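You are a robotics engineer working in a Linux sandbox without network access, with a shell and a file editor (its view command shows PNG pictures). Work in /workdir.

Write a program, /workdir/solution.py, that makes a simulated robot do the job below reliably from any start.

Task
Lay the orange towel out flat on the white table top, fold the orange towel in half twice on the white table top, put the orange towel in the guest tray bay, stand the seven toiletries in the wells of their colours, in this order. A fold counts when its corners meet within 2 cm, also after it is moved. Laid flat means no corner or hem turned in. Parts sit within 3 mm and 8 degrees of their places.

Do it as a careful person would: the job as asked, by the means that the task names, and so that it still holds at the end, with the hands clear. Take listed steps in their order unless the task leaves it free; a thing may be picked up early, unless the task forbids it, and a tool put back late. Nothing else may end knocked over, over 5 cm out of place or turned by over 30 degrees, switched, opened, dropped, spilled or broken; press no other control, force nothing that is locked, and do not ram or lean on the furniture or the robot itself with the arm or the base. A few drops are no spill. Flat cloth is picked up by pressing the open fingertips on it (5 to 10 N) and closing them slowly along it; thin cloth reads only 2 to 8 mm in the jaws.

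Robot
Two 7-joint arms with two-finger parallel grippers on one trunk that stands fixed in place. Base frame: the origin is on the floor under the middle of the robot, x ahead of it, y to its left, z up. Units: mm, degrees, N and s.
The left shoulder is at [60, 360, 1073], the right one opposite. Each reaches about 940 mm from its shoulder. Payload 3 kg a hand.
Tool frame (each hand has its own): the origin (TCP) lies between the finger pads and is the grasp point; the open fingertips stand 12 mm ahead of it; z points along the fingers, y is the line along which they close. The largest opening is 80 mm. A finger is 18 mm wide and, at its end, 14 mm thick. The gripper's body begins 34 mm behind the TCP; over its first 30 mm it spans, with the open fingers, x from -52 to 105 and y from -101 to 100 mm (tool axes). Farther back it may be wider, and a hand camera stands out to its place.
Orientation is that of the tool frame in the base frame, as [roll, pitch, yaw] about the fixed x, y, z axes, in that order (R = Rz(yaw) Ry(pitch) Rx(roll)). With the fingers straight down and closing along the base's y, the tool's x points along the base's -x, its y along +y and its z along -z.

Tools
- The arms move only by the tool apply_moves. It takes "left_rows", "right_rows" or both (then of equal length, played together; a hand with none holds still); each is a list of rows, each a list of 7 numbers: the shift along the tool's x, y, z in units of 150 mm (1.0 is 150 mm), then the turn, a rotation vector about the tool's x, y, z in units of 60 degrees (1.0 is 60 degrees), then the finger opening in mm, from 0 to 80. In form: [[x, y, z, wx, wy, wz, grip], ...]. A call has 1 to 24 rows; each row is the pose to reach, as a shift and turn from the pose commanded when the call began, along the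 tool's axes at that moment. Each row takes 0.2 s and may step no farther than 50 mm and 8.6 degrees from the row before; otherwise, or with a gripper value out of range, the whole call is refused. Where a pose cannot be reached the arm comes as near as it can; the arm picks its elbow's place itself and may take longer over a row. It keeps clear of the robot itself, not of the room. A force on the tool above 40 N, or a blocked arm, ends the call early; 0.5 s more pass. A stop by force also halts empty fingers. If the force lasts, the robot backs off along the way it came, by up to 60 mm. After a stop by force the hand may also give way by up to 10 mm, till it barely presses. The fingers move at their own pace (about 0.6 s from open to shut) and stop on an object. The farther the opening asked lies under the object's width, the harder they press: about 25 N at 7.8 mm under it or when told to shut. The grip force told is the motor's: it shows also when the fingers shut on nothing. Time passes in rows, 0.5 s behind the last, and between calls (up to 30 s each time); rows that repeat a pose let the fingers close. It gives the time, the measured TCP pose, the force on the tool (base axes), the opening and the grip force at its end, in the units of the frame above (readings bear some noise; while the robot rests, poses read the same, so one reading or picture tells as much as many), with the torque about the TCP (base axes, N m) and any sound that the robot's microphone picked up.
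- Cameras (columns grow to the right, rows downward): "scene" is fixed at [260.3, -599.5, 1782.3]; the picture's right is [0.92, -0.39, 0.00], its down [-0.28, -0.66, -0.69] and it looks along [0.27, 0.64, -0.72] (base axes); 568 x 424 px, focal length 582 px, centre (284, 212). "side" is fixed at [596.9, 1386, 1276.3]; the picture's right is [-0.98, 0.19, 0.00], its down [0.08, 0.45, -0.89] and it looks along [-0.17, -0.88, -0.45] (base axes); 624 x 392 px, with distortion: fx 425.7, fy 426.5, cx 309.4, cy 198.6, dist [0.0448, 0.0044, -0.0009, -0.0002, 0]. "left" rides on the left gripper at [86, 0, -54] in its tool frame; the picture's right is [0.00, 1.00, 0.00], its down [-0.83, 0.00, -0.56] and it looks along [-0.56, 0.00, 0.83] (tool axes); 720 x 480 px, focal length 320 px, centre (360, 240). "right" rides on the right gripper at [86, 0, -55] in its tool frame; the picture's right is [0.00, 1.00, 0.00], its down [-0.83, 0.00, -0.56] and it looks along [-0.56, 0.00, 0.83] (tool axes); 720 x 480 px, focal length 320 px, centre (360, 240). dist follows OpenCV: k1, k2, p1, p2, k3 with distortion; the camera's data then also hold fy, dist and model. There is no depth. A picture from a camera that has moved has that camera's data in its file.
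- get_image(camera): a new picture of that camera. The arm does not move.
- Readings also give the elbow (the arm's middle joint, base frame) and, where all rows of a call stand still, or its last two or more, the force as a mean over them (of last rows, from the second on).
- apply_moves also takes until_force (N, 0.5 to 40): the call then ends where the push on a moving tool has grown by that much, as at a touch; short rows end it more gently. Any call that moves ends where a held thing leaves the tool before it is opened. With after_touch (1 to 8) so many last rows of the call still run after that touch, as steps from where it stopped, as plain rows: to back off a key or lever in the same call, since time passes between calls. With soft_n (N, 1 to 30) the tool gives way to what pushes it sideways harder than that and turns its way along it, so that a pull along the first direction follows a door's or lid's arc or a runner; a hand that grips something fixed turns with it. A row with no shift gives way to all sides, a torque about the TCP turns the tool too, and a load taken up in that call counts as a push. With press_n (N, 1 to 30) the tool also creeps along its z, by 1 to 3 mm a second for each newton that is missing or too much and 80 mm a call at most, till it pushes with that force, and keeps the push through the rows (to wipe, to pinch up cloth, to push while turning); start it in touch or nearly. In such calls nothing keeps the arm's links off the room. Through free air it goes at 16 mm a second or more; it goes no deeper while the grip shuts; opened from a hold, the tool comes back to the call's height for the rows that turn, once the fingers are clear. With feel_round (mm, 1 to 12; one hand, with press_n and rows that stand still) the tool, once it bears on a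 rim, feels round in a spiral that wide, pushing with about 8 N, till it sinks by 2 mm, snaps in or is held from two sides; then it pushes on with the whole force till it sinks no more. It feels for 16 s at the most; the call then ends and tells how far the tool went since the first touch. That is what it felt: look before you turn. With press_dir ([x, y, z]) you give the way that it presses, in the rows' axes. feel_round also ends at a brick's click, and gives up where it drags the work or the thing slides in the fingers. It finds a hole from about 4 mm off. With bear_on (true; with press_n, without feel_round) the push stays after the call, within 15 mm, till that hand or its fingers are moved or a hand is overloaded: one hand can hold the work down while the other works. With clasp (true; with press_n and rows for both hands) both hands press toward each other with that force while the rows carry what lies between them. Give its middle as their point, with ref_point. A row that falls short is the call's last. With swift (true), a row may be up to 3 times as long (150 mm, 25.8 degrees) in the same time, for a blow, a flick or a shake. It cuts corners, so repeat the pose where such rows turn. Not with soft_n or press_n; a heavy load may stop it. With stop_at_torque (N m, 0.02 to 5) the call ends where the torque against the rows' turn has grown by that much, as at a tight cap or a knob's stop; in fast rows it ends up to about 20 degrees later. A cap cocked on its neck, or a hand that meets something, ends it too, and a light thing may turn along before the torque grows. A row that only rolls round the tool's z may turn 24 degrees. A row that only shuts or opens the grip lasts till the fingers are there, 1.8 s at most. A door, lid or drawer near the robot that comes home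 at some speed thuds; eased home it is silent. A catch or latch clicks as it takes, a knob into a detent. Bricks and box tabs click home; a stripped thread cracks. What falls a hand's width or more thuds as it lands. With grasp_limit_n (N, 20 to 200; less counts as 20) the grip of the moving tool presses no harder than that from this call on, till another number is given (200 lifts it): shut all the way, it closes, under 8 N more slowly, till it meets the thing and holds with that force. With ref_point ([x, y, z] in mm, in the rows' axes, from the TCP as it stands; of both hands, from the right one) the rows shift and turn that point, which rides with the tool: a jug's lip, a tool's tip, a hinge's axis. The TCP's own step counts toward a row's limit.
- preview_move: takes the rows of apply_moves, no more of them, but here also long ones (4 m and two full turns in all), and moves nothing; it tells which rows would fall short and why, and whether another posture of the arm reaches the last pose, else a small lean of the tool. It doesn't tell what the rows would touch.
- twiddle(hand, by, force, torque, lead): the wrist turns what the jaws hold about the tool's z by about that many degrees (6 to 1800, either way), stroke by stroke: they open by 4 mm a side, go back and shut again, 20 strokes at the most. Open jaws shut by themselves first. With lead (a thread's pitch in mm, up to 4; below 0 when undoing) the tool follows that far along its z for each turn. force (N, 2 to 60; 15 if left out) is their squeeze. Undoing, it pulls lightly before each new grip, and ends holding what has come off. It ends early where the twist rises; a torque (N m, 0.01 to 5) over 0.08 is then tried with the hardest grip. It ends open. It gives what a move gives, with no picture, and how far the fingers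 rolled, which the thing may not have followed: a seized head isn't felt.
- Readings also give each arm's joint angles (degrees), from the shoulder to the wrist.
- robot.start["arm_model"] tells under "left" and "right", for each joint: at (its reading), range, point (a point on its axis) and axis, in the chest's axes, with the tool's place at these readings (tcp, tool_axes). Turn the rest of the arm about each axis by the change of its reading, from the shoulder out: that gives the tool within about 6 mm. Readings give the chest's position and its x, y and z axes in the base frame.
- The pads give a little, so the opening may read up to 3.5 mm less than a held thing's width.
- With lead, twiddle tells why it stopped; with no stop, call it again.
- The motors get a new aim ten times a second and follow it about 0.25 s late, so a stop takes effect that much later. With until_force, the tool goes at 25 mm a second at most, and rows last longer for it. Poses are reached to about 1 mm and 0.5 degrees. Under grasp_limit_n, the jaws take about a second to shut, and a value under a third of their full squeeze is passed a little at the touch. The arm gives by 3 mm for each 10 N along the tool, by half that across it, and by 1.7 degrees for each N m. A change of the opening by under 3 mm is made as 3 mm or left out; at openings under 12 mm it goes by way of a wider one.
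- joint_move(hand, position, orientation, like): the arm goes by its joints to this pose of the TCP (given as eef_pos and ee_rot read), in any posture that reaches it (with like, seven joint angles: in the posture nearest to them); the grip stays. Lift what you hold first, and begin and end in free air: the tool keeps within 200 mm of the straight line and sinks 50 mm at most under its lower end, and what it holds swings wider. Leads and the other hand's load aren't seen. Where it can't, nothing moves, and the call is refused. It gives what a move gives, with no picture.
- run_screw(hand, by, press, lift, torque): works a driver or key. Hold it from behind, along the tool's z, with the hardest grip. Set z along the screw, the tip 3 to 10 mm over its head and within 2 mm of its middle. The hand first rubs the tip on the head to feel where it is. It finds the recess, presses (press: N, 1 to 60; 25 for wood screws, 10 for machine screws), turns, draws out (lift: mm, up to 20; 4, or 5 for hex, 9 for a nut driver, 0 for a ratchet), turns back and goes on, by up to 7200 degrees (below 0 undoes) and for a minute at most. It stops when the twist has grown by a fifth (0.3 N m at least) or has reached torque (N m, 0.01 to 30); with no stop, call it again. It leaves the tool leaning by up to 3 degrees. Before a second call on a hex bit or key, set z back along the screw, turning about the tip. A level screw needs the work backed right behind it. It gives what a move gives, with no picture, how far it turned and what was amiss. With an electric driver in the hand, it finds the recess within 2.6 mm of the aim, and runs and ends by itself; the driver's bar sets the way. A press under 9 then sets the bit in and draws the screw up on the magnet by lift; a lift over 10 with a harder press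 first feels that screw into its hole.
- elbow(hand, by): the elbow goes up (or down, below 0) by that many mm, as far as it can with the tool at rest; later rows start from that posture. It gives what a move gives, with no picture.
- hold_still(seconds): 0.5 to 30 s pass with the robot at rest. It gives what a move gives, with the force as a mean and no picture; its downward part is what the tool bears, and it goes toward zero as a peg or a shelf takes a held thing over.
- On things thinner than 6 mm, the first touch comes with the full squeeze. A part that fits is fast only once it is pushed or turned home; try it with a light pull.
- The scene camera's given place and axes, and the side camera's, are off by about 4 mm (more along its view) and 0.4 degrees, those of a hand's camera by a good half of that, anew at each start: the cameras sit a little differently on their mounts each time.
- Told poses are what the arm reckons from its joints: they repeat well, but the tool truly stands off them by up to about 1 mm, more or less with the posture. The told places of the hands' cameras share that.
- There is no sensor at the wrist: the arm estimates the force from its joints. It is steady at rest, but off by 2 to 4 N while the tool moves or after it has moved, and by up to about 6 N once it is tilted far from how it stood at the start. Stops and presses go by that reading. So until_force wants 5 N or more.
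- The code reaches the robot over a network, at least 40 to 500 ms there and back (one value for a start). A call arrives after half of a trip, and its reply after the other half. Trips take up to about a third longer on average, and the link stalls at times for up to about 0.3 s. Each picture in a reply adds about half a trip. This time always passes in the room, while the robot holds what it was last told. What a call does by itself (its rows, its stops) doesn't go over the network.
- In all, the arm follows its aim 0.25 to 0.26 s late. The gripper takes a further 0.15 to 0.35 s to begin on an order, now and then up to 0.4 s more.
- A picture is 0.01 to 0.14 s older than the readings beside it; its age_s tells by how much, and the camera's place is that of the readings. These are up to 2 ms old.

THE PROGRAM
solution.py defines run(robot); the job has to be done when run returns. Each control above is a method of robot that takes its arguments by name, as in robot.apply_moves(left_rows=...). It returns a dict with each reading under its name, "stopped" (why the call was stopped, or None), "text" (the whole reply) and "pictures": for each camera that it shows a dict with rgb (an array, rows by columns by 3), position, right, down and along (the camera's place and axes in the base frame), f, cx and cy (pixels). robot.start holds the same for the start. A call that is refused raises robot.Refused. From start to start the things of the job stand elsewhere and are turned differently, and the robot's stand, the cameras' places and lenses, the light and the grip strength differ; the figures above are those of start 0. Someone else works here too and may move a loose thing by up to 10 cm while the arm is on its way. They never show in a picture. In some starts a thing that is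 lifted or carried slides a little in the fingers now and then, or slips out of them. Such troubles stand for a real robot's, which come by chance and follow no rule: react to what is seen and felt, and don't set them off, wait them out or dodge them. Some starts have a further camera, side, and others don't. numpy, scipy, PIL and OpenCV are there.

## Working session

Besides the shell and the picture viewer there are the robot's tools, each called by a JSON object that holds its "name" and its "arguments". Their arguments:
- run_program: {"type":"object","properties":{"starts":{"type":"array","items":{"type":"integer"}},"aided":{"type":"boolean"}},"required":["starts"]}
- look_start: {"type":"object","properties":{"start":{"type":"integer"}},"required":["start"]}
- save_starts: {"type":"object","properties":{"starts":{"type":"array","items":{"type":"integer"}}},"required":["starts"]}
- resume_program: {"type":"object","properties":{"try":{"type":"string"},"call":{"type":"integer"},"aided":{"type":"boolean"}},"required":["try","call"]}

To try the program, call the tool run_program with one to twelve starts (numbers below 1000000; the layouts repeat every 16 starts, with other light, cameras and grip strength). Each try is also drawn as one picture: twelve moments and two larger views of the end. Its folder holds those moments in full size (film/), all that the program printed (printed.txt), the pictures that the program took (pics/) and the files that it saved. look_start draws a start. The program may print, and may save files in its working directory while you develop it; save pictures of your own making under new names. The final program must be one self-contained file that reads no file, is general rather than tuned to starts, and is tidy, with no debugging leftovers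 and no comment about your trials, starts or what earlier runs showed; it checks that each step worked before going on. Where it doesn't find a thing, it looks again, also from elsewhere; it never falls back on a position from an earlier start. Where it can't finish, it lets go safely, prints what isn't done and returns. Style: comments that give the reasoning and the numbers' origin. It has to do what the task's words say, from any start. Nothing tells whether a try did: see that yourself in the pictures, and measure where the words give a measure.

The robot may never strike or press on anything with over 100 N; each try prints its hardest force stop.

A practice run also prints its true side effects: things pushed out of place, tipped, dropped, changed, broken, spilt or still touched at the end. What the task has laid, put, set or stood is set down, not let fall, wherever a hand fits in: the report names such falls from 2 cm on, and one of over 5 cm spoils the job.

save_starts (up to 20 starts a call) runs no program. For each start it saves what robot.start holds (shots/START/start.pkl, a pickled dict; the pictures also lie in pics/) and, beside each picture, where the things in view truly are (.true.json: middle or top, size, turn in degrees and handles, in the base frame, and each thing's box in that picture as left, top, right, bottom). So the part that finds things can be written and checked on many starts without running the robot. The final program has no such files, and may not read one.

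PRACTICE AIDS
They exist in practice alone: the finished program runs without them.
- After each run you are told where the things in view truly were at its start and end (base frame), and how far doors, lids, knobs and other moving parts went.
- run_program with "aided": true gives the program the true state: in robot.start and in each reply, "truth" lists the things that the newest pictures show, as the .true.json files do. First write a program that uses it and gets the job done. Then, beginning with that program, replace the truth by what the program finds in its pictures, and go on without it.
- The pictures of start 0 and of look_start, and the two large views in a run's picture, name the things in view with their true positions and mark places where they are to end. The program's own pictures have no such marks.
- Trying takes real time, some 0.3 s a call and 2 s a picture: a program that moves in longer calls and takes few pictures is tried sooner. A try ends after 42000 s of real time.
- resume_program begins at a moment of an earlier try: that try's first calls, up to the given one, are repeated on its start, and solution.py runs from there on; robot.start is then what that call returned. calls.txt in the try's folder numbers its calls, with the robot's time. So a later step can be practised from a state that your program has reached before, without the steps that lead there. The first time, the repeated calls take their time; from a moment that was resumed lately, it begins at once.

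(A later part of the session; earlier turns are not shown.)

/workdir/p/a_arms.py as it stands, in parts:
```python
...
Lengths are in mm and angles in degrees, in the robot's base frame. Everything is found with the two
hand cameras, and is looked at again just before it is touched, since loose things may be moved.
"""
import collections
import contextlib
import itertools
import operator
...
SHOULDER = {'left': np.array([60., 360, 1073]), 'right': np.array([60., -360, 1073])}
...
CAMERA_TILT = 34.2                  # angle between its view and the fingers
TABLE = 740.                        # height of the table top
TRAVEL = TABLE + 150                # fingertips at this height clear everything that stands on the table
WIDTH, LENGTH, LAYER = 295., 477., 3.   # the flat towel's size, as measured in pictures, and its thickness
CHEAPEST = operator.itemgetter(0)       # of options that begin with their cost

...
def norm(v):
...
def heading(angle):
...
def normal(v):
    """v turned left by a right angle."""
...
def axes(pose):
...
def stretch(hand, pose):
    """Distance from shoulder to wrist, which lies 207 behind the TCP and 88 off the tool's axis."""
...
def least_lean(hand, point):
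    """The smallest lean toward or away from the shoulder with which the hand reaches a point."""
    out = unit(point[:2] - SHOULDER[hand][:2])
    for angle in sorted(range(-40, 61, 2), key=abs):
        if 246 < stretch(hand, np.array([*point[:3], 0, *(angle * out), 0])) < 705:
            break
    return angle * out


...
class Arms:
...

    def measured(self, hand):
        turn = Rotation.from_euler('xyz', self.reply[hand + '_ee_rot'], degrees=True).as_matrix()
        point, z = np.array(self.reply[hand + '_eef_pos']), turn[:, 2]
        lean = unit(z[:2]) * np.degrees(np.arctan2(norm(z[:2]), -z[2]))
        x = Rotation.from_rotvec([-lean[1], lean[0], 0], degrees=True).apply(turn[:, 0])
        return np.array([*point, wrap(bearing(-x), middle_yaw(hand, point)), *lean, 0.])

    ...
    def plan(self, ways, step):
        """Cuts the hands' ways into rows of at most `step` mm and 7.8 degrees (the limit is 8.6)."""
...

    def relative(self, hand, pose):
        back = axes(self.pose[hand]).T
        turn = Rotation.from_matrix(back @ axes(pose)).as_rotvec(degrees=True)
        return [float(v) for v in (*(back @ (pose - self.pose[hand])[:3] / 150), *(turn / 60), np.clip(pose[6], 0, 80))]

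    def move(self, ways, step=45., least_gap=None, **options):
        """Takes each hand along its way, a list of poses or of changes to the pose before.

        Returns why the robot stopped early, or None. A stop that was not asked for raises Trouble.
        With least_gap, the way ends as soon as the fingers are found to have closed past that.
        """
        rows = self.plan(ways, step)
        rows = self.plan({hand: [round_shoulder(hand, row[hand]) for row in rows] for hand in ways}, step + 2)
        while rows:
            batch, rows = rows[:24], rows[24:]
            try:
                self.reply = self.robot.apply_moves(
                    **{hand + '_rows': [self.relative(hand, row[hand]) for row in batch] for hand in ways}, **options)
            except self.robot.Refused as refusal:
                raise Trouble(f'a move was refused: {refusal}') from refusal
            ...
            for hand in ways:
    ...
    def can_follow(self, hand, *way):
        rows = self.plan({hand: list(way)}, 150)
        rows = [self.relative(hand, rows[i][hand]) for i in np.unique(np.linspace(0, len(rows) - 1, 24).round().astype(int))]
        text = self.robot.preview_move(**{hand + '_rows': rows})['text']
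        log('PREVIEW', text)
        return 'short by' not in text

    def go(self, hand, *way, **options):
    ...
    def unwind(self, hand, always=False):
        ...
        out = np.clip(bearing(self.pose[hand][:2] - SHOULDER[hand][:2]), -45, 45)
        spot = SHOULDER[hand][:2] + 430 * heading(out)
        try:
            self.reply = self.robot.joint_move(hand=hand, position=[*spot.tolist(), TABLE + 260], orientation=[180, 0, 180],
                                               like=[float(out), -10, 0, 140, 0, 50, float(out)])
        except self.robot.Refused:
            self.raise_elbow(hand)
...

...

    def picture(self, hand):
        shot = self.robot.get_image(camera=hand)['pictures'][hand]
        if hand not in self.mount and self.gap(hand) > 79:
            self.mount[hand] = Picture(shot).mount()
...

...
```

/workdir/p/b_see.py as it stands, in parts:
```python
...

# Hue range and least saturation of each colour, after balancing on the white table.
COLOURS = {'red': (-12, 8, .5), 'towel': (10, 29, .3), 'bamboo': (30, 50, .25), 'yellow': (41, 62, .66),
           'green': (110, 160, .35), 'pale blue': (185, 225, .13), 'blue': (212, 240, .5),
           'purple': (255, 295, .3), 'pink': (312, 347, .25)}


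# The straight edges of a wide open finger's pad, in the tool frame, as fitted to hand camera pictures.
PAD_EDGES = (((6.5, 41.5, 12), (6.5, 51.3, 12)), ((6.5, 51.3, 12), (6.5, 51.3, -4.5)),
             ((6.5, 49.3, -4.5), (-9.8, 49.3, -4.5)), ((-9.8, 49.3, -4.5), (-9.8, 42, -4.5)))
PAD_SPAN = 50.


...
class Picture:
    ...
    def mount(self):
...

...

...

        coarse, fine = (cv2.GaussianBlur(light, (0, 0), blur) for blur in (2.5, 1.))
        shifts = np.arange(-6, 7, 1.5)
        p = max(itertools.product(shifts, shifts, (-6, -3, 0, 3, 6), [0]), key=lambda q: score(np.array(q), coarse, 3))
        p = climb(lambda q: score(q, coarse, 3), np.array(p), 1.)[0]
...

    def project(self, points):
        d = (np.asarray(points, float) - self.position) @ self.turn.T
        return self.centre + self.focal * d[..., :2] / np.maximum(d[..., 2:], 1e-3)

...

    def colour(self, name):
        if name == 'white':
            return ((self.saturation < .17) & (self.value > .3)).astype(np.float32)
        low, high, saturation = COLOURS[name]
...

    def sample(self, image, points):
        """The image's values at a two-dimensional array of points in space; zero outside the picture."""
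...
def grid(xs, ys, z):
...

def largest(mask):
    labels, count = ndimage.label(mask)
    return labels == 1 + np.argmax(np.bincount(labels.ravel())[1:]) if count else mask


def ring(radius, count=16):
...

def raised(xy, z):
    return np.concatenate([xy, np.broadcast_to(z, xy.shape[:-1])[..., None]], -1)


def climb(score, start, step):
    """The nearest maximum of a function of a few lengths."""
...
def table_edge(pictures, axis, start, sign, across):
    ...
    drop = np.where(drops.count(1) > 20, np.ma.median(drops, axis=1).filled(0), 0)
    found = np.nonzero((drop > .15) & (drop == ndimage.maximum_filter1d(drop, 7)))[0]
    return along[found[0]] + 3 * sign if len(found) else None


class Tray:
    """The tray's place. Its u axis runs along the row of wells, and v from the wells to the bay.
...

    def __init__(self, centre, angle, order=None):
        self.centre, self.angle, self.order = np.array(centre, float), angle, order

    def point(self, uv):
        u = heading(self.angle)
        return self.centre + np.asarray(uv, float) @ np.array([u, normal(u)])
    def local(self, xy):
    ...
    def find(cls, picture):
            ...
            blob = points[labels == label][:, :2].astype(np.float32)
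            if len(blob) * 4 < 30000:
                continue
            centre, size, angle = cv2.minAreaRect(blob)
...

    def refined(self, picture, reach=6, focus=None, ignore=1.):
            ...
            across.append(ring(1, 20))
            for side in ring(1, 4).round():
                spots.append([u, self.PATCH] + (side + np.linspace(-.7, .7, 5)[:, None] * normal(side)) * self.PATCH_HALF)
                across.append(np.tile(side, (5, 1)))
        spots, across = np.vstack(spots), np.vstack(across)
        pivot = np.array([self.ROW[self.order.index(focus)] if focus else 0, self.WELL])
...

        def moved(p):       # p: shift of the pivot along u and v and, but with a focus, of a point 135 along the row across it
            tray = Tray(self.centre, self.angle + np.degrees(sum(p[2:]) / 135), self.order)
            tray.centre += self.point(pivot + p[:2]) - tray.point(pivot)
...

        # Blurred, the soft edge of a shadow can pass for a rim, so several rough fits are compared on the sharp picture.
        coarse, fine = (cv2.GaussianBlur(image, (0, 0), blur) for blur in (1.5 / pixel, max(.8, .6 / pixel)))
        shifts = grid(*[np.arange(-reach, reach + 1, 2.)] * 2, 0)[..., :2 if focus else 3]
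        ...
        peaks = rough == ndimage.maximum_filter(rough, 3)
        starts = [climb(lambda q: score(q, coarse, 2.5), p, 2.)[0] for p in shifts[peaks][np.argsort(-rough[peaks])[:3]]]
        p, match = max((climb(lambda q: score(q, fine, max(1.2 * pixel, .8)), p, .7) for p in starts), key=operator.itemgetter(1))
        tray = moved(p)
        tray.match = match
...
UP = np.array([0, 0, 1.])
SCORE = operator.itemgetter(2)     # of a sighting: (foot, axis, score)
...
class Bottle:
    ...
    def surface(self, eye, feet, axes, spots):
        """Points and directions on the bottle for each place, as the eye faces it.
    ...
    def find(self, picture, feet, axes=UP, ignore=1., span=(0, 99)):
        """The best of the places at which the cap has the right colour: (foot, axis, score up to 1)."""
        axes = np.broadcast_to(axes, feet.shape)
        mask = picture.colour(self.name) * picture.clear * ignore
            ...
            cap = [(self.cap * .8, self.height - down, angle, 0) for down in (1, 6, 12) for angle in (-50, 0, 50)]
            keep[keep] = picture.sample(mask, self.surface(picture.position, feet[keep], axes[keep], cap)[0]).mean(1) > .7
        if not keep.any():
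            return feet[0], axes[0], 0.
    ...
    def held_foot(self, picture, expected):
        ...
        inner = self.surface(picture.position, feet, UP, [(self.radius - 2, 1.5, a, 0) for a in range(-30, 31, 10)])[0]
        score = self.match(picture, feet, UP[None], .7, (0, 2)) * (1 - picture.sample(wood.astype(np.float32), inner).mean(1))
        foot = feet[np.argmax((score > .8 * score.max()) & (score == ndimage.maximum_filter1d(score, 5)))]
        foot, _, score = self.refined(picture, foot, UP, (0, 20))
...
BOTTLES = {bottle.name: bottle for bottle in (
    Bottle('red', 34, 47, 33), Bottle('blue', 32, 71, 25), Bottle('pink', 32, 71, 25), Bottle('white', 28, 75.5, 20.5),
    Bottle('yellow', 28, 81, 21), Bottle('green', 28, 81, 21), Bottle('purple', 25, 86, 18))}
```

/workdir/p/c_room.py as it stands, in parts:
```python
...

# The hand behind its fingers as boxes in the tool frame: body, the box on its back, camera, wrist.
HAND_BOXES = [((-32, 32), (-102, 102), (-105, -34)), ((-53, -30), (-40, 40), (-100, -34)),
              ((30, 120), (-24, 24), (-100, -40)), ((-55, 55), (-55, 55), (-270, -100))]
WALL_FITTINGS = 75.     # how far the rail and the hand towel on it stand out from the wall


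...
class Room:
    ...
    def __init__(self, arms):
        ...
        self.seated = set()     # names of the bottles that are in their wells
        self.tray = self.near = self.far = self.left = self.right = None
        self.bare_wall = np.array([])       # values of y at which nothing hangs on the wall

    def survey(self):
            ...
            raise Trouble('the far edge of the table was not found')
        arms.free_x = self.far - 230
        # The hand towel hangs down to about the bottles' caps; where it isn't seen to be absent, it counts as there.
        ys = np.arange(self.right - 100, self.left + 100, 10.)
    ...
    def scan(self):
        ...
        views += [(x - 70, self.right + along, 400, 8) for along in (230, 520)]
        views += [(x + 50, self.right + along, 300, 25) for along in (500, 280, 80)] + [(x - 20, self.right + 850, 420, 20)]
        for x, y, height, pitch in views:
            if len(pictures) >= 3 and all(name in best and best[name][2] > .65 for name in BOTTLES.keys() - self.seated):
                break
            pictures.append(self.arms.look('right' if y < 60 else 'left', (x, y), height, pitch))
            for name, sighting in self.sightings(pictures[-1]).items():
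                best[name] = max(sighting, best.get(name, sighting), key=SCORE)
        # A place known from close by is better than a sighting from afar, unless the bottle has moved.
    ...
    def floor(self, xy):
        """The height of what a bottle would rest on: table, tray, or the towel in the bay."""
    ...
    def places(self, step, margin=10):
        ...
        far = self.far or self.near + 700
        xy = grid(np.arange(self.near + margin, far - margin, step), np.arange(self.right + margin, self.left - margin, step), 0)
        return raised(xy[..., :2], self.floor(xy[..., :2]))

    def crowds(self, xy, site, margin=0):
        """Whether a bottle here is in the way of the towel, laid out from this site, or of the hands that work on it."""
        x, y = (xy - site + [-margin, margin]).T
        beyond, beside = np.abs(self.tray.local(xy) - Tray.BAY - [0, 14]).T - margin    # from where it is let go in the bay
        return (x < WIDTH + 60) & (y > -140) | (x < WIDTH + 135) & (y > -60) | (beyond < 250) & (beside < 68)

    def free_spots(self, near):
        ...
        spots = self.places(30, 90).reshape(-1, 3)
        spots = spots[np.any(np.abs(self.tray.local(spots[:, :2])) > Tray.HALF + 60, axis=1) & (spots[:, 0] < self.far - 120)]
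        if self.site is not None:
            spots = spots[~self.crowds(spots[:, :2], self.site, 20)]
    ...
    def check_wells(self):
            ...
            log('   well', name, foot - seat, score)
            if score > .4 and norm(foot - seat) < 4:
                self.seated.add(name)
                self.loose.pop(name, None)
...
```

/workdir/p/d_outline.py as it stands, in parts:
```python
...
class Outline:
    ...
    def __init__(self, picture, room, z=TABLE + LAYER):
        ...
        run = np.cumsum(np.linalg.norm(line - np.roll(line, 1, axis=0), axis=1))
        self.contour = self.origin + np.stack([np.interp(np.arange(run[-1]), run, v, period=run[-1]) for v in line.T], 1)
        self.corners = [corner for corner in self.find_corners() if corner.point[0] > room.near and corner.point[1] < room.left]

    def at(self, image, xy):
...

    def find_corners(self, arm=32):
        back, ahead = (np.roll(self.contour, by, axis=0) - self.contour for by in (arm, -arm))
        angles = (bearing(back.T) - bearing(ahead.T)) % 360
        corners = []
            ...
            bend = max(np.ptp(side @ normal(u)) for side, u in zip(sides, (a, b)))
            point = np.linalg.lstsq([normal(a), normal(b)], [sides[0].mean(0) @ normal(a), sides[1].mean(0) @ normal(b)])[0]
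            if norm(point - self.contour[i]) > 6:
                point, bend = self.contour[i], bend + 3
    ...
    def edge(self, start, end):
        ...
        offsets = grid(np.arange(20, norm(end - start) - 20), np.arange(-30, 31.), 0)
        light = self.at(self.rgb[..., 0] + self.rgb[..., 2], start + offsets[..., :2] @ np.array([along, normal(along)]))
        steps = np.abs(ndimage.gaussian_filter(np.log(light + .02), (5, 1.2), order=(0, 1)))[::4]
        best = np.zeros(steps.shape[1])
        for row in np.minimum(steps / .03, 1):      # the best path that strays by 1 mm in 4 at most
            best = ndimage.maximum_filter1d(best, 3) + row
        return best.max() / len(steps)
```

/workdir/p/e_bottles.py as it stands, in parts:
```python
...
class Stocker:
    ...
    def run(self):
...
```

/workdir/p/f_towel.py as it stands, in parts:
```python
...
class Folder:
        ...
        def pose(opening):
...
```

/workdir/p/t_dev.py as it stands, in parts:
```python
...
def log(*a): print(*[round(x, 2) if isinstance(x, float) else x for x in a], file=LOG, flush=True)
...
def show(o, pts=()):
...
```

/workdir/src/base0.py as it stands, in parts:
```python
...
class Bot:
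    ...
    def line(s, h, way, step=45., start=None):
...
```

```bash
cd /workdir && cat p/t_dev.py p/t_full.py st.py ly.sh; ls runs | tail -20; grep -n -i "force\|TROUBLE" runs/056_start7/printed.txt runs/056_start7/log.txt | head -20
```

```text
# ---- development only
import time, traceback
np.set_printoptions(precision=1, suppress=True, linewidth=250)
LOG = open('log.txt', 'w')
def log(*a): print(*[round(x, 2) if isinstance(x, float) else x for x in a], file=LOG, flush=True)
class Spy:
    def __init__(s, robot): s.r = robot; s.n = 0; s.truth = {t['name']: t for t in robot.start.get('truth', [])}; s.Refused = robot.Refused; s.start = robot.start
    def __getattr__(s, name):
        def call(**k):
            t = time.time(); r = getattr(s.r, name)(**k); s.n += 1
            hs = [h for h in HANDS if (h + '_rows' in k or k.get('hand') == h) and h + '_eef_pos' in r]
            o = [f'[{s.n}] {name[:5]} {time.time() - t:.0f}s t={r.get("time")}', {a: b for a, b in k.items() if 'rows' not in a and 'dir' not in a} or '']
            for h in hs: o += [h[0].upper(), np.array(r[h + '_eef_pos']), np.array(r[h + '_ee_rot']).round(), 'F', np.array(r[h + '_ft_force']), 'gap', r[h + '_finger_gap'], np.round(r[h + '_joint angles']).astype(int)]
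            log(*o, (r.get('stopped') or '').split(';')[0][11:])
            for t in r.get('truth', []):
                old = s.truth.get(t['name']); s.truth[t['name']] = t
                if t['name'] == 'orange towel':
                    if old is None or old['own_corners'] != t['own_corners']: log('     TRUTH', np.array(t['own_corners']).astype(int).tolist(), t['lies_open'], t['top_z'])
                elif old and 'centre' in old and 'centre' in t and 'towel' not in t['name'] and 'pyjama' not in t['name'] and norm(np.subtract(old['centre'], t['centre'])) > 1.5: log('     TRUTH', t['name'], t['centre'], t.get('tilt'))
            return r
        return call
def report(room):
    T = room.arms.robot.truth
    log('edges', room.near, room.far, room.right, room.left, 'tray', room.tray.centre, room.tray.angle, 'bare', room.bare_wall[[0, -1]] if len(room.bare_wall) else None, room.bare_wall[np.nonzero(np.diff(room.bare_wall) > 11)[0][:, None] + [0, 1]])
    for n, (xy, ax) in room.loose.items():
        t = [v for k, v in T.items() if k.startswith(n) and 'table' not in k]
        log('   ', n, xy, ax, xy[:2] - t[0]['centre'][:2] if t else '')
SHOWN = [0]; SPY = [None]
def show(o, pts=()):
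    spy = SPY[0]
    im = np.ascontiguousarray(np.clip(o.rgb * 200, 0, 255).astype(np.uint8)[..., ::-1])
    f = lambda p: tuple((np.array(p[:2]) - o.origin)[::-1].round().astype(int).tolist())
    for k in o.corners:
        cv2.circle(im, f(k.point), 6, (0, 255, 0), 1); cv2.putText(im, '%.0f/%.1f' % (k.angle, k.bend), f(k.point), 0, .6, (255, 0, 0), 2)
    for q in list(pts) + spy.truth.get('orange towel', {}).get('own_corners', []): cv2.circle(im, f(q), 3, (255, 0, 255), -1)
    lo = max(int(o.centre[1] - o.origin[1]) - 350, 0); lo = min(lo, im.shape[1] - 700)
    cv2.imwrite('o_%03d.jpg' % spy.n, im[:520, lo:lo + 700])
    log('   outline', o.centre, 'area', o.area, o.whole, [(k.point.round().tolist(), round(k.angle), round(float(k.bend), 1)) for k in o.corners])
def spread_of(tag):
    T = SPY[0].truth.get('orange towel')
    if T is None: return log('STAGE', tag, SPY[0].n)
    K = np.array(T['own_corners'], float)
    d = np.linalg.norm(K[:, None, :2] - K[None, :, :2], axis=-1); d = np.sort(d[np.triu_indices(4, 1)]).round().astype(int).tolist()
    log('RESULT', tag, SPY[0].n, 0, T['lies_open'] if tag == 'flat' else d[:2] if tag == 'fold1' else d[-1], K.astype(int).tolist())
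def hook(name, tag):
    f = getattr(Folder, name)
    def g(*a, **k):
        try: r = f(*a, **k)
        except Trouble:
            spread_of('bay' if tag == 'bay' else 'fail'); raise
        spread_of(tag); return r
    setattr(Folder, name, g)
for name, tag in (('lay_flat', 'flat'), ('fold_lengthwise', 'fold1'), ('fold_across', 'fold2'), ('carry', 'bay')): hook(name, tag)
final_run = run
def run(robot):
    SPY[0] = Spy(robot)
    try: final_run(SPY[0])
    except Exception as e:
        log(traceback.format_exc()); print('CRASH', repr(e))
import sys,re,glob,json,numpy as np
# st.py run... : corner offsets per stage, layers ordered L1..L4
for run in sys.argv[1:]:
  for d in sorted(glob.glob(f'runs/{run}_start*')):
   whole=open(d+'/log.txt').read()
   cuts=[m.start() for m in re.finditer(r'^RESULT flat',whole,re.M)] or [0]
   for a,b in zip(cuts,cuts[1:]+[len(whole)]):
    R={}; txt=whole[a:b]
    for m in re.finditer(r'^RESULT (\w+) (\d+) (\d+) (.*?) (\[\[.*\]\])',txt,re.M): R.setdefault(m[1],(np.array(json.loads(m[5]),float),m[2],m[3]))
    o=d[5:].replace('_start','/')+' '
    if 'flat' in R: o+=f"flat@{R['flat'][1]} "
    if 'fold1' in R:
        K=R['fold1'][0]; i=np.argsort(K[:,1]); r=sorted(i[:2],key=lambda j:K[j,2]); l=sorted(i[2:],key=lambda j:K[j,2])
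        if 'flat' in R:
            F=R['flat'][0]; r=sorted(r,key=lambda j:-F[j,0]); l=sorted(l,key=lambda j:-F[j,0])
        L=[r[0],r[1],l[1],l[0]]
        f=lambda v:'(%+d %+d)'%tuple(v)
        o+=f"f1@{R['fold1'][1]} R{f((K[L[1]]-K[L[0]])[:2])} L{f((K[L[2]]-K[L[3]])[:2])}"
        for tag in ('fold2','bay','drag','fail'):
            if tag in R:
                K=R[tag][0][L]; D=(K-K[0])[1:,:2]; sp=np.linalg.norm(K[:,None,:2]-K[None,:,:2],axis=-1).max()
                D=np.c_[D[:,1],D[:,0]] if K[0,1]<R['fold1'][0][:,1].min()-100 else np.c_[D[:,0],-D[:,1]]
                o+=f" | {tag}@{R[tag][1]} {''.join(map(f,D)) } ={sp:.0f}"
    g=re.findall(r'gap (1?\d\.\d) ',txt[txt.find('RESULT fold2'):]) if 'bay' in R else []
    print(re.sub(r'@\d+','',o) if len(sys.argv)>2 else o, 'gap',*(g[:1]+g[-1:]))
   print('     ', *[t[:60] for t in re.findall(r'(?:Trouble:|TROUBLE) (.*)',whole)], sep=' / ') if re.search('Trouble:|TROUBLE',whole) else 0
#!/bin/bash
# compact story of a bottle run
awk '/^\[/{split($1,a,/[][]/); n=a[2]} /KNOCK|TROUBLE|lying grasp|^choice \(/{if(t)print "      -> "t; t=""; print n": "$0} /TRUTH [a-z]/{t=$0} END{print t}' $1/log.txt | sed -E 's/ +/ /g; s/miniature|TRUTH|body lotion|shower gel|hand wash|bath foam|face cream pot|shampoo|conditioner//g; s/\.0,/,/g' | awk '/^ ?->/{printf " %s",$0; next}{printf "\n%s",$0}' | cut -c1-170; echo
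054_start101
054_start81
054_start82
054_start86
054_start87
054_start88
054_start90
054_start91
055_start1
055_start11
055_start2
055_start4
055_start7
055_start9
056_start1
056_start11
056_start2
056_start4
056_start7
056_start9
runs/056_start7/log.txt:20:[19] apply 2s t=42.6 {'until_force': 6} R [828.7 -78.2 799.9] [180.  12. 180.] F [0.9 1.  0.7] gap 48.0 [ 11  69  18  54 -26  50  32] 
runs/056_start7/log.txt:41:[35] apply 2s t=76.3 {'until_force': 6} R [626.7 -31.6 805.3] [-180.    0. -180.] F [-0.2  0.5  1.1] gap 45.0 [  3  45  30 101 -32  43  49] 
runs/056_start7/log.txt:65:[51] apply 2s t=115.1 {'until_force': 6} R [ 777.1 -477.9  800.6] [-180.    0. -180.] F [-0.1  0.9 -0.2] gap 48.0 [-29  55  26  80 -27  51   4] 
runs/056_start7/log.txt:69:[54] apply 1s t=121.0 {'until_force': 5} R [ 676.9 -365.8  840.4] [-180.    0. -180.] F [-0.8  0.8  0.2] gap 28.0 [-31  35  31 111 -28  41  17] 
runs/056_start7/log.txt:75:[58] apply 3s t=126.0 {'until_force': 5} R [ 676.7 -365.8  806.8] [-180.    0. -180.] F [-0.7  0.8  1.5] gap 28.0 [-29  39  29 111 -30  38  18] 
runs/056_start7/log.txt:84:[64] apply 2s t=137.5 {'until_force': 6} R [ 707.7 -463.1  797.2] [-180.   -0.  160.] F [ 0.9  0.7 -0.5] gap 52.2 [-32  44  24 101 -26  41  27] 
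runs/056_start7/log.txt:88:[67] apply 1s t=143.7 {'until_force': 5} R [ 584.  -366.3  837. ] [180.   0. 180.] F [0.7 0.9 0.1] gap 31.0 [-36  24  33 132 -25  31  17] 
runs/056_start7/log.txt:94:[71] apply 3s t=149.0 {'until_force': 5} R [ 585.5 -366.6  803.5] [-180.    0.  180.] F [-0.3  0.1  0.9] gap 31.0 [-34  29  30 130 -31  28  21] row 12 (right hand): the force on the tool changed by as much as was asked
runs/056_start7/log.txt:103:[77] apply 3s t=161.8 {'until_force': 6} R [ 843.8 -292.   783.3] [ 180.   12. -150.] F [-0.1  0.   0.8] gap 54.0 [-17  66  32  68 -33  43 -12] 
runs/056_start7/log.txt:109:[81] apply 1s t=173.1 {'until_force': 5} R [ 404.4 -367.4  823.6] [-180.   12. -110.] F [-0.9  2.   0.8] gap 31.8 [-92  19  74 166 -34  11 -56] 
runs/056_start7/log.txt:116:[85] apply 2s t=176.8 {'until_force': 5} R [ 407.4 -365.9  812.4] [ 180.   12. -110.] F [ 2.9 -0.7  0.4] gap 31.8 [-82  19  64 165 -35   8 -56] row 6 (right hand): the force on the tool passed its limit at 40 N (the readings are from after the stop)
runs/056_start7/log.txt:118:[86] apply 1s t=177.8 {'until_force': 5} R [ 406.9 -366.3  811.9] [ 180.   12. -110.] F [ 0.7 -0.3  1.5] gap 31.8 [-82  19  63 165 -35   8 -56] row 2 (right hand): the force on the tool changed by as much as was asked
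runs/056_start7/log.txt:123:[88] apply 1s t=179.6 {'until_force': 5} R [ 407.6 -363.9  825.8] [ 180.   12. -110.] F [ 0.4 -0.2 -2.6] gap 31.8 [-92  19  75 165 -33  11 -56] 
runs/056_start7/log.txt:129:[92] apply 5s t=184.9 {'until_force': 5} R [ 406.3 -366.2  793.4] [ 180.   12. -110.] F [-0.6  0.3  0.9] gap 31.8 [-68  20  48 163 -38   4 -53] row 12 (right hand): the force on the tool changed by as much as was asked
runs/056_start7/log.txt:141:[101] apply 2s t=203.2 {'until_force': 6} R [ 832.2 -167.4  798.4] [-180.   12. -180.] F [0.6 1.7 2.3] gap 48.0 [ 10  61   6  68 -12  41  21] 
runs/056_start7/log.txt:145:[104] apply 1s t=211.2 {'until_force': 5} R [ 450.2 -367.3  838.9] [180.  12. 140.] F [0.8 0.8 0.4] gap 27.0 [ 19   4 -25 161 -41   8  74] 
runs/056_start7/log.txt:151:[108] apply 3s t=216.2 {'until_force': 5} R [ 451.  -367.2  805.1] [180.  12. 140.] F [-0.7  2.6 -0.3] gap 27.0 [ 22  13 -28 158 -47   1  81] 
runs/056_start7/log.txt:160:[114] apply 2s t=228.1 {'until_force': 6} R [ 888.9 -230.7  798.6] [180.  22. 180.] F [-0.9  2.6  1.1] gap 52.0 [10 67 -2 59 -4 32 13] 
runs/056_start7/log.txt:167:[118] apply 2s t=237.2 {'until_force': 5} R [ 540.2 -366.7  837.6] [-180.   22. -150.] F [ 1.6  0.4 -0.4] gap 31.0 [-50  21  41 151 -15  -4 -27] 
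runs/056_start7/log.txt:173:[122] apply 3s t=242.5 {'until_force': 5} R [ 541.6 -366.4  804.7] [-180.   22. -150.] F [0.6 1.1 0.7] gap 31.0 [-39  26  30 149 -14  -9 -28] row 12 (right hand): the force on the tool changed by as much as was asked
```

```bash
cd /workdir && sed -n 100,135p runs/056_start7/log.txt | cut -c1-250; cat runs/056_start7/printed.txt | head -20
```

```text
[74] apply 2s t=156.2  R [ 830.  -290.6  860. ] [ 180.   12. -150.] F [-0.1  1.9  0.4] gap 80.0 [-20  56  34  77 -31  45 -12] 
[75] get_i 1s t=None {'camera': 'right'} 
[76] apply 1s t=158.0  R [ 829.7 -291.9  859.9] [ 180.   12. -150.] F [-1.   2.   0.5] gap 54.0 [-21  56  34  77 -31  45 -12] 
[77] apply 3s t=161.8 {'until_force': 6} R [ 843.8 -292.   783.3] [ 180.   12. -150.] F [-0.1  0.   0.8] gap 54.0 [-17  66  32  68 -33  43 -12] 
[78] apply 2s t=163.4  R [ 843.8 -292.1  783.7] [ 180.   12. -150.] F [ 0.  -0.1  0.8] gap 32.5 [-17  66  32  68 -33  43 -12] 
[79] apply 7s t=169.2  R [ 492.2 -497.1  805.5] [ 180.   12. -122.] F [0.2 1.6 0.4] gap 31.8 [-81  31  52 145 -37  19 -57] 
     TRUTH red face cream pot [492.0, -497.0, 783.0] 1
[80] apply 4s t=172.1  R [ 404.6 -367.4  831.8] [ 180.   12. -110.] F [0.8 1.1 0.8] gap 31.8 [-99  20  80 166 -34  13 -56] 
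     TRUTH red face cream pot [404.0, -368.0, 809.0] 0
[81] apply 1s t=173.1 {'until_force': 5} R [ 404.4 -367.4  823.6] [-180.   12. -110.] F [-0.9  2.   0.8] gap 31.8 [-92  19  74 166 -34  11 -56] 
     TRUTH red face cream pot [404.0, -368.0, 801.0] 0
[82] apply 1s t=173.9  R [ 404.3 -367.5  823.6] [ 180.   12. -110.] F [-0.7  1.8  0.9] gap 31.8 [-92  19  74 166 -34  11 -56] 
[83] get_i 1s t=None {'camera': 'right'} 
   foot [-1.4 -2.1  0. ] 0.65 well [ 405.3 -367.4] [ 0.4 -0.8] 0.73
[84] apply 1s t=175.2  R [ 406.9 -365.4  823.6] [ 180.   12. -110.] F [0.9 1.3 1. ] gap 31.8 [-91  19  73 165 -34  11 -56] 
     TRUTH red face cream pot [406.0, -366.0, 801.0] 0
[85] apply 2s t=176.8 {'until_force': 5} R [ 407.4 -365.9  812.4] [ 180.   12. -110.] F [ 2.9 -0.7  0.4] gap 31.8 [-82  19  64 165 -35   8 -56] row 6 (right hand): the force on the tool passed its limit at 40 N (the readings are from after the stop)
     TRUTH red face cream pot [407.0, -366.0, 790.0] 0
[86] apply 1s t=177.8 {'until_force': 5} R [ 406.9 -366.3  811.9] [ 180.   12. -110.] F [ 0.7 -0.3  1.5] gap 31.8 [-82  19  63 165 -35   8 -56] row 2 (right hand): the force on the tool changed by as much as was asked
     TRUTH red face cream pot [406.0, -367.0, 789.0] 0
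   short 22.2
[87] apply 1s t=178.8  R [ 407.5 -364.1  826. ] [ 180.   12. -110.] F [ 0.8 -0.2 -2.2] gap 31.8 [-93  19  75 165 -33  11 -56] 
     TRUTH red face cream pot [407.0, -364.0, 803.0] 0
[88] apply 1s t=179.6 {'until_force': 5} R [ 407.6 -363.9  825.8] [ 180.   12. -110.] F [ 0.4 -0.2 -2.6] gap 31.8 [-92  19  75 165 -33  11 -56] 
[89] apply 1s t=180.4  R [ 407.6 -363.9  825.8] [ 180.   12. -110.] F [ 0.6 -0.2 -2.4] gap 31.8 [-92  19  75 165 -33  11 -56] 
[90] get_i 1s t=None {'camera': 'right'} 
   foot [-0.9 -1.7  0. ] 0.75 well [ 405.7 -367.4] [0.4 0. ] 0.76
[91] apply 1s t=181.6  R [ 406.5 -365.7  825.6] [ 180.   12. -110.] F [ 0.6  0.  -1.3] gap 31.8 [-93  19  75 165 -33  11 -56] 
     TRUTH red face cream pot [406.0, -366.0, 803.0] 0
[92] apply 5s t=184.9 {'until_force': 5} R [ 406.3 -366.2  793.4] [ 180.   12. -110.] F [-0.6  0.3  0.9] gap 31.8 [-68  20  48 163 -38   4 -53] row 12 (right hand): the force on the tool changed by as much as was asked
     TRUTH red face cream pot [406.0, -367.0, 771.0] 0
   short 1.5
[93] apply 1s t=186.1  R [ 406.1 -365.9  794.1] [ 180.   12. -110.] F [-0.1  0.8  0.6] gap 43.8 [-68  20  49 164 -38   4 -54] 
[94] apply 1s t=187.8  R [ 407.1 -366.1  883.6] [-180.   12. -110.] F [-1.   1.2  0.2] gap 43.8 [-124   28  106  166  -36   26  -53] 
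choice ('white', 'right', 12) ['yellow', 'purple']
[95] apply 1s t=189.5  R [ 406.6 -366.2  889.6] [-180.   12. -110.] F [-0.2  0.3  0.3] gap 43.8 [-126   30  108  166  -36   28  -53] 
```

```bash
cd /workdir && cp -r p p_before_tidy && awk 'length>120{print FILENAME":"FNR": "length}' p/[a-f]_*.py | wc -l; awk 'length>120{print FILENAME":"FNR": "$0}' p/[a-f]_*.py | cut -c1-60 | head -100; grep -n "log(\|show(" p/[a-f]_*.py | grep -v "np.log" | cut -c1-110
```

```text
47
p/a_arms.py:221:         rows = [self.relative(hand, rows[i]
p/a_arms.py:266:             self.reply = self.robot.joint_m
p/b_see.py:227:                 spots.append([u, self.PATCH]
p/b_see.py:235:         def moved(p):       # p: shift of th
p/b_see.py:246:         # Blurred, the soft edge of a shadow
p/b_see.py:251:         starts = [climb(lambda q: score(q, c
p/b_see.py:252:         p, match = max((climb(lambda q: scor
p/b_see.py:345:             keep[keep] = picture.sample(mask
p/b_see.py:384:         score = self.match(picture, feet, UP
p/c_room.py:76:         views += [(x + 50, self.right + alon
p/c_room.py:78:             if len(pictures) >= 3 and all(na
p/c_room.py:98:         xy = grid(np.arange(self.near + marg
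p/c_room.py:102:         """Whether a bottle here is in the 
p/c_room.py:104:         beyond, beside = np.abs(self.tray.l
p/c_room.py:110:         spots = spots[np.any(np.abs(self.tr
p/d_outline.py:29:         self.contour = self.origin + np.s
p/d_outline.py:30:         self.corners = [corner for corner
p/d_outline.py:46:             point = np.linalg.lstsq([norm
p/d_outline.py:56:         light = self.at(self.rgb[..., 0] 
p/e_bottles.py:69:             spare = min(2 * bottle.radius
p/e_bottles.py:77:         return self.best_pose(hand, BOTTL
p/e_bottles.py:86:                 abs(pitch) / 2 + abs(tray
p/e_bottles.py:170:         points = raised(np.vstack([start
p/e_bottles.py:253:         log('   foot', foot - expected, 
p/e_bottles.py:331:             if self.take_pose(hand, name
p/e_bottles.py:349:                     and all(in_reach(sel
p/e_bottles.py:375:                                  + 3 * h
p/e_bottles.py:383:         spots = [spot for spot in room.f
p/e_bottles.py:384:         way = next(filter(None, (self.ri
p/e_bottles.py:388:             way = next(filter(None, (sel
p/f_towel.py:84:         points = np.array([corner.point for
p/f_towel.py:148:         return min((self.pinch_pose(hand, 
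p/f_towel.py:213:             self.arms.move({hand: [dict(xy
p/f_towel.py:232:                 effort, poses[hand] = self
p/f_towel.py:250:             options.append((4 * effort + 2
p/f_towel.py:261:         arms.go('left', dict(xy=foot + 90 
p/f_towel.py:274:             is_hem = length < 485 and max(
p/f_towel.py:339:         poses = {hand: self.pinch_pose(han
p/f_towel.py:356:             arms.move({hand: [dict(xy=goal
p/f_towel.py:403:         arms.go(hand, *[lifted(pose(openin
p/f_towel.py:408:                 arms.go(hand, *[lifted(pos
p/f_towel.py:417:         arms.go(hand, *[self.astride(tip, 
p/f_towel.py:431:         arms.go('left', *[dict(xy=goal + s
p/f_towel.py:447:                 dict(xy=here + 50 * inward
p/f_towel.py:451:         arms.go('right', dict(xy=(bay[0] -
p/f_towel.py:452:         arms.go('right', *[dict(xy=bay + x
p/f_towel.py:502: P = dict(push2=3, push4=3.5, step2=5.5, st
p/a_arms.py:201:                    log([l for l in self.reply['text'].split('\n') if 'short' in l])
p/a_arms.py:223:        log('PREVIEW', text)
p/c_room.py:151:            log('   lying', *place, score)
p/c_room.py:172:            log('   well', name, foot - seat, score)
p/e_bottles.py:253:        log('   foot', foot - expected, match, 'well', tray.well(bottle.name), tray.well(bo
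p/e_bottles.py:283:            log('   short', short)
p/e_bottles.py:379:        log('   lying grasp', cost, pitch, hand, self.take_pose(hand, name, pitch)[1])
p/e_bottles.py:426:                log('choice', choice, lying)
p/e_bottles.py:441:                log('TROUBLE', trouble)
p/f_towel.py:45:        show(outline)
p/f_towel.py:51:        show(outline, expected)
p/f_towel.py:54:        log('   corner', expected, found - expected)
p/f_towel.py:77:                show(outline, found); log('   end', found.round().tolist(), (found - end).roun
p/f_towel.py:89:        log('   sides', sides, 'area', outline.area)
p/f_towel.py:110:        log('site', room.site, in_the_way(room.site))
p/f_towel.py:117:                log('TROUBLE', trouble)
p/f_towel.py:234:            log('   pair', left.point, right.point, 'edge', edge, 'cost', cost)
p/f_towel.py:269:        show(kite)
p/f_towel.py:282:            log('   kite', corner.point, length, is_hem, cost)
p/f_towel.py:321:                    log('FLAT', SPY[0].truth.get('orange towel', {}).get('lies_open'))
p/f_towel.py:330:                log('TROUBLE', trouble)
p/f_towel.py:376:        log('   sides', sides, 'fill', fill)
p/f_towel.py:461:        log('   over rim', (np.abs(room.tray.local(outline.contour) - Tray.BAY) - Tray.BAY_HA
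p/f_towel.py:475:                print(f'Starting over, since {trouble}.'); log('TROUBLE', trouble)
```

```bash
cd /workdir && cat > ed.py <<'EOF'
def edit(path, *pairs):
    s = open(path).read()
    for a, b in zip(pairs[::2], pairs[1::2]):
        assert s.count(a) == 1, (path, s.count(a), a)
        s = s.replace(a, b)
    open(path, 'w').write(s)
EOF
cat > e1.py <<'EOF'
from ed import edit
edit('p/a_arms.py',
'''hand cameras, and is looked at again just before it is touched, since loose things may be moved.
"""''',
'''hand cameras, and is looked at again just before it is touched, since loose things may be moved.

The robot's sizes and limits come from its description, those of towel, tray and bottles from pictures
of them. A "cost" only ranks the options for a step, so its weights are rough preferences.
"""''',
'''TABLE = 740.                        # height of the table top
TRAVEL = TABLE + 150                # fingertips at this height clear everything that stands on the table
''',
'''TABLE = 740.                        # height of the table top, where the fingertips touch it
TRAVEL = TABLE + 150                # the tallest bottle, standing on the tray's rim, is 112 high
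''',
'''        if 246 < stretch(hand, np.array([*point[:3], 0, *(angle * out), 0])) < 705:
''',
'''        if 246 < stretch(hand, np.array([*point[:3], 0, *(angle * out), 0])) < 705:     # 3 inside the reach
''',
'''    def measured(self, hand):
''',
'''    def measured(self, hand):
        """The hand's pose as last read, without the grip."""
''',
'''    def relative(self, hand, pose):
''',
'''    def relative(self, hand, pose):
        """A pose as a row of apply_moves: in the tool's axes, and in units of 150 mm and 60 degrees."""
''',
'''        return [float(v) for v in (*(back @ (pose - self.pose[hand])[:3] / 150), *(turn / 60), np.clip(pose[6], 0, 80))]
''',
'''        shift = back @ (pose - self.pose[hand])[:3]
        return [float(v) for v in (*(shift / 150), *(turn / 60), np.clip(pose[6], 0, 80))]
''',
'''            batch, rows = rows[:24], rows[24:]
''',
'''            batch, rows = rows[:MOST_ROWS], rows[MOST_ROWS:]
''',
'''CHEAPEST = operator''',
'''MOST_ROWS = 24                      # in one call
CHEAPEST = operator''',
'''        rows = self.plan({hand: list(way)}, 150)
        rows = [self.relative(hand, rows[i][hand]) for i in np.unique(np.linspace(0, len(rows) - 1, 24).round().astype(int))]
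        text = self.robot.preview_move(**{hand + '_rows': rows})['text']
        log('PREVIEW', text)
        return 'short by' not in text
''',
'''        """Asks the robot whether the arm gets along this way from its present posture."""
        rows = self.plan({hand: list(way)}, 150)
        some = np.unique(np.linspace(0, len(rows) - 1, MOST_ROWS).round().astype(int))
        try:
            reply = self.robot.preview_move(**{hand + '_rows': [self.relative(hand, rows[i][hand]) for i in some]})
        except self.robot.Refused:
            return False
        log('PREVIEW', reply['text'])
        return 'short by' not in reply['text']
''',
'''        spot = SHOULDER[hand][:2] + 430 * heading(out)
        try:
            self.reply = self.robot.joint_move(hand=hand, position=[*spot.tolist(), TABLE + 260], orientation=[180, 0, 180],
                                               like=[float(out), -10, 0, 140, 0, 50, float(out)])
''',
'''        spot = SHOULDER[hand][:2] + 430 * heading(out)      # mid reach; the joint angles are those of a raised elbow
        try:
            self.reply = self.robot.joint_move(
                hand=hand, position=[*spot.tolist(), TABLE + 260], orientation=[180, 0, 180],
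                like=[float(out), -10, 0, 140, 0, 50, float(out)])
''',
'''    def picture(self, hand):
''',
'''    def picture(self, hand):
        """A new picture; the first one with wide open fingers also tells how the camera is mounted."""
''',
)
edit('p/b_see.py',
'''# Hue range and least saturation of each colour, after balancing on the white table.
''',
'''# Hue range and least saturation of each colour, as they show in pictures balanced on the white table.
''',
'''           'purple': (255, 295, .3), 'pink': (312, 347, .25)}


''',
'''           'purple': (255, 295, .3), 'pink': (312, 347, .25)}

''',
'''PAD_SPAN = 50.
''',
'''PAD_SPAN = 50.      # from the tool's axis to those edges
''',
'''        shifts = np.arange(-6, 7, 1.5)
''',
'''        shifts = np.arange(-6, 7, 1.5)      # the mount's stated error is 2 to 3, and more along the view
''',
'''    def project(self, points):
''',
'''    def project(self, points):
        """The pixels (column, row) at which points in space show."""
''',
'''    def colour(self, name):
''',
'''    def colour(self, name):
        """A mask of the pixels that have this colour."""
''',
'''def largest(mask):
''',
'''def largest(mask):
    """The mask's largest connected part."""
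''',
'''def raised(xy, z):
''',
'''def raised(xy, z):
    """Level points with a height added."""
''',
'''    found = np.nonzero((drop > .15) & (drop == ndimage.maximum_filter1d(drop, 7)))[0]
''',
'''    # A soft shadow darkens the top by much less than 15 % within 6 mm.
    found = np.nonzero((drop > .15) & (drop == ndimage.maximum_filter1d(drop, 7)))[0]
''',
'''            if len(blob) * 4 < 30000:
''',
'''            if len(blob) * 4 < cls.HALF.prod() * 4 / 3.2:       # under a third of the tray's area, on a 2 mm grid
''',
'''            for side in ring(1, 4).round():
                spots.append([u, self.PATCH] + (side + np.linspace(-.7, .7, 5)[:, None] * normal(side)) * self.PATCH_HALF)
''',
'''            for side in ring(1, 4).round():
                border = side + np.linspace(-.7, .7, 5)[:, None] * normal(side)
                spots.append([u, self.PATCH] + border * self.PATCH_HALF)
''',
'''        def moved(p):       # p: shift of the pivot along u and v and, but with a focus, of a point 135 along the row across it
''',
'''        def moved(p):
            """p: the pivot's shift along u and v; without a focus also the turn, as the swing of the outer wells."""
''',
'''        # Blurred, the soft edge of a shadow can pass for a rim, so several rough fits are compared on the sharp picture.
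''',
'''        # Blurred, a shadow's edge can pass for a rim, so several rough fits are compared on the sharp picture.
''',
'''        starts = [climb(lambda q: score(q, coarse, 2.5), p, 2.)[0] for p in shifts[peaks][np.argsort(-rough[peaks])[:3]]]
        p, match = max((climb(lambda q: score(q, fine, max(1.2 * pixel, .8)), p, .7) for p in starts), key=operator.itemgetter(1))
''',
'''        fits = []
        for p in shifts[peaks][np.argsort(-rough[peaks])[:3]]:
            p = climb(lambda q: score(q, coarse, 2.5), p, 2.)[0]
            fits.append(climb(lambda q: score(q, fine, max(1.2 * pixel, .8)), p, .7))
        p, match = max(fits, key=operator.itemgetter(1))
''',
'''    def __init__(self, centre, angle, order=None):
        self.centre, self.angle, self.order = np.array(centre, float), angle, order
''',
'''    def __init__(self, centre, angle, order=None):
        self.centre, self.angle = np.array(centre, float), angle
        self.order = order      # the wells' colours along u
        self.match = 0.         # how well this place fitted its picture
''',
'''            keep[keep] = picture.sample(mask, self.surface(picture.position, feet[keep], axes[keep], cap)[0]).mean(1) > .7
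''',
'''            points = self.surface(picture.position, feet[keep], axes[keep], cap)[0]
            keep[keep] = picture.sample(mask, points).mean(1) > .7
''',
'''        score = self.match(picture, feet, UP[None], .7, (0, 2)) * (1 - picture.sample(wood.astype(np.float32), inner).mean(1))
''',
'''        wooden = picture.sample(wood.astype(np.float32), inner).mean(1)
        score = self.match(picture, feet, UP[None], .7, (0, 2)) * (1 - wooden)
''',
'''        """The best of the places at which the cap has the right colour: (foot, axis, score up to 1)."""
''',
'''        """The best of the places at which the cap has the right colour: (foot, axis, score).

        A bottle in full view scores 0.65 to 0.9, a partly hidden one about 0.5, and chance edges less.
        """
''',
)
edit('p/c_room.py',
'''# The hand behind its fingers as boxes in the tool frame: body, the box on its back, camera, wrist.
''',
'''# The hand behind its fingers as boxes in the tool frame: body, the box on its back, camera, wrist.
# They fill the span that the robot's description gives for the gripper.
''',
'''WALL_FITTINGS = 75.     # how far the rail and the hand towel on it stand out from the wall
''',
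'''WALL_FITTINGS = 75.     # how far the rail and the hand towel on it stand out from the wall behind the table
''',
'''        self.tray = self.near = self.far = self.left = self.right = None
''',
'''        self.tray = None
        self.near = self.far = self.left = self.right = None    # the table's edges
''',
'''        arms.free_x = self.far - 230
''',
'''        arms.free_x = self.far - 230    # the fittings, the camera's swing of 120, and a margin
''',
'''        views += [(x + 50, self.right + along, 300, 25) for along in (500, 280, 80)] + [(x - 20, self.right + 850, 420, 20)]
        for x, y, height, pitch in views:
            if len(pictures) >= 3 and all(name in best and best[name][2] > .65 for name in BOTTLES.keys() - self.seated):
                break
''',
'''        views += [(x + 50, self.right + along, 300, 25) for along in (500, 280, 80)]
        views += [(x - 20, self.right + 850, 420, 20)]
        for x, y, height, pitch in views:
            sure = {name for name, sighting in best.items() if SCORE(sighting) > .65}
            if len(pictures) >= 3 and sure | self.seated == BOTTLES.keys():
                break
''',
'''        xy = grid(np.arange(self.near + margin, far - margin, step), np.arange(self.right + margin, self.left - margin, step), 0)
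        return raised(xy[..., :2], self.floor(xy[..., :2]))
''',
'''        xy = grid(np.arange(self.near + margin, far - margin, step),
                  np.arange(self.right + margin, self.left - margin, step), 0)[..., :2]
        return raised(xy, self.floor(xy))
''',
'''        """Whether a bottle here is in the way of the towel, laid out from this site, or of the hands that work on it."""
        x, y = (xy - site + [-margin, margin]).T
        beyond, beside = np.abs(self.tray.local(xy) - Tray.BAY - [0, 14]).T - margin    # from where it is let go in the bay
''',
'''        """Whether a bottle here is in the way of the towel, laid out from this site, or of the hands working on it.

        The hands stand out by about 100 along their closing line and 120 with the camera.
        """
        x, y = (xy - site + [-margin, margin]).T
        beyond, beside = np.abs(self.tray.local(xy) - Tray.BAY - [0, 14]).T - margin    # from the hand in the bay
''',
'''        spots = spots[np.any(np.abs(self.tray.local(spots[:, :2])) > Tray.HALF + 60, axis=1) & (spots[:, 0] < self.far - 120)]
''',
'''        off_tray = np.any(np.abs(self.tray.local(spots[:, :2])) > Tray.HALF + 60, axis=1)
        spots = spots[off_tray & (spots[:, 0] < self.far - 120)]
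''',
'''            if score > .4 and norm(foot - seat) < 4:
''',
'''            if score > .4 and norm(foot - seat) < 4:    # from here, a bottle on the rim would seem 6 off
''',
)
edit('p/d_outline.py',
'''        self.contour = self.origin + np.stack([np.interp(np.arange(run[-1]), run, v, period=run[-1]) for v in line.T], 1)
        self.corners = [corner for corner in self.find_corners() if corner.point[0] > room.near and corner.point[1] < room.left]
''',
'''        line = np.stack([np.interp(np.arange(run[-1]), run, v, period=run[-1]) for v in line.T], 1)
        self.contour = self.origin + line
        self.corners = [corner for corner in self.find_corners()
                        if corner.point[0] > room.near and corner.point[1] < room.left]
''',
'''    def find_corners(self, arm=32):
''',
'''    def find_corners(self, arm=32):
        """Where the outline bends most sharply, judged over `arm` to either side."""
''',
'''            point = np.linalg.lstsq([normal(a), normal(b)], [sides[0].mean(0) @ normal(a), sides[1].mean(0) @ normal(b)])[0]
''',
'''            levels = [side.mean(0) @ normal(u) for side, u in zip(sides, (a, b))]
            point = np.linalg.lstsq([normal(a), normal(b)], levels, rcond=None)[0]
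''',
'''        light = self.at(self.rgb[..., 0] + self.rgb[..., 2], start + offsets[..., :2] @ np.array([along, normal(along)]))
''',
'''        band = start + offsets[..., :2] @ np.array([along, normal(along)])
        light = self.at(self.rgb[..., 0] + self.rgb[..., 2], band)
''',
'''        for row in np.minimum(steps / .03, 1):      # the best path that strays by 1 mm in 4 at most
''',
'''        # The best path that strays by 1 mm in 4 at most; a hem changes the light by 3 % a millimetre or more.
        for row in np.minimum(steps / .03, 1):
''',
)
edit('p/b_see.py', "if len(blob) * 4 < cls.HALF.prod() * 4 / 3.2:       # under a third of the tray's area, on a 2 mm grid", "if len(blob) * 4 < 30000:       # about a third of the tray's area, at 4 mm2 a point")
EOF
python3 e1.py && echo ok
```

```text
ok
```

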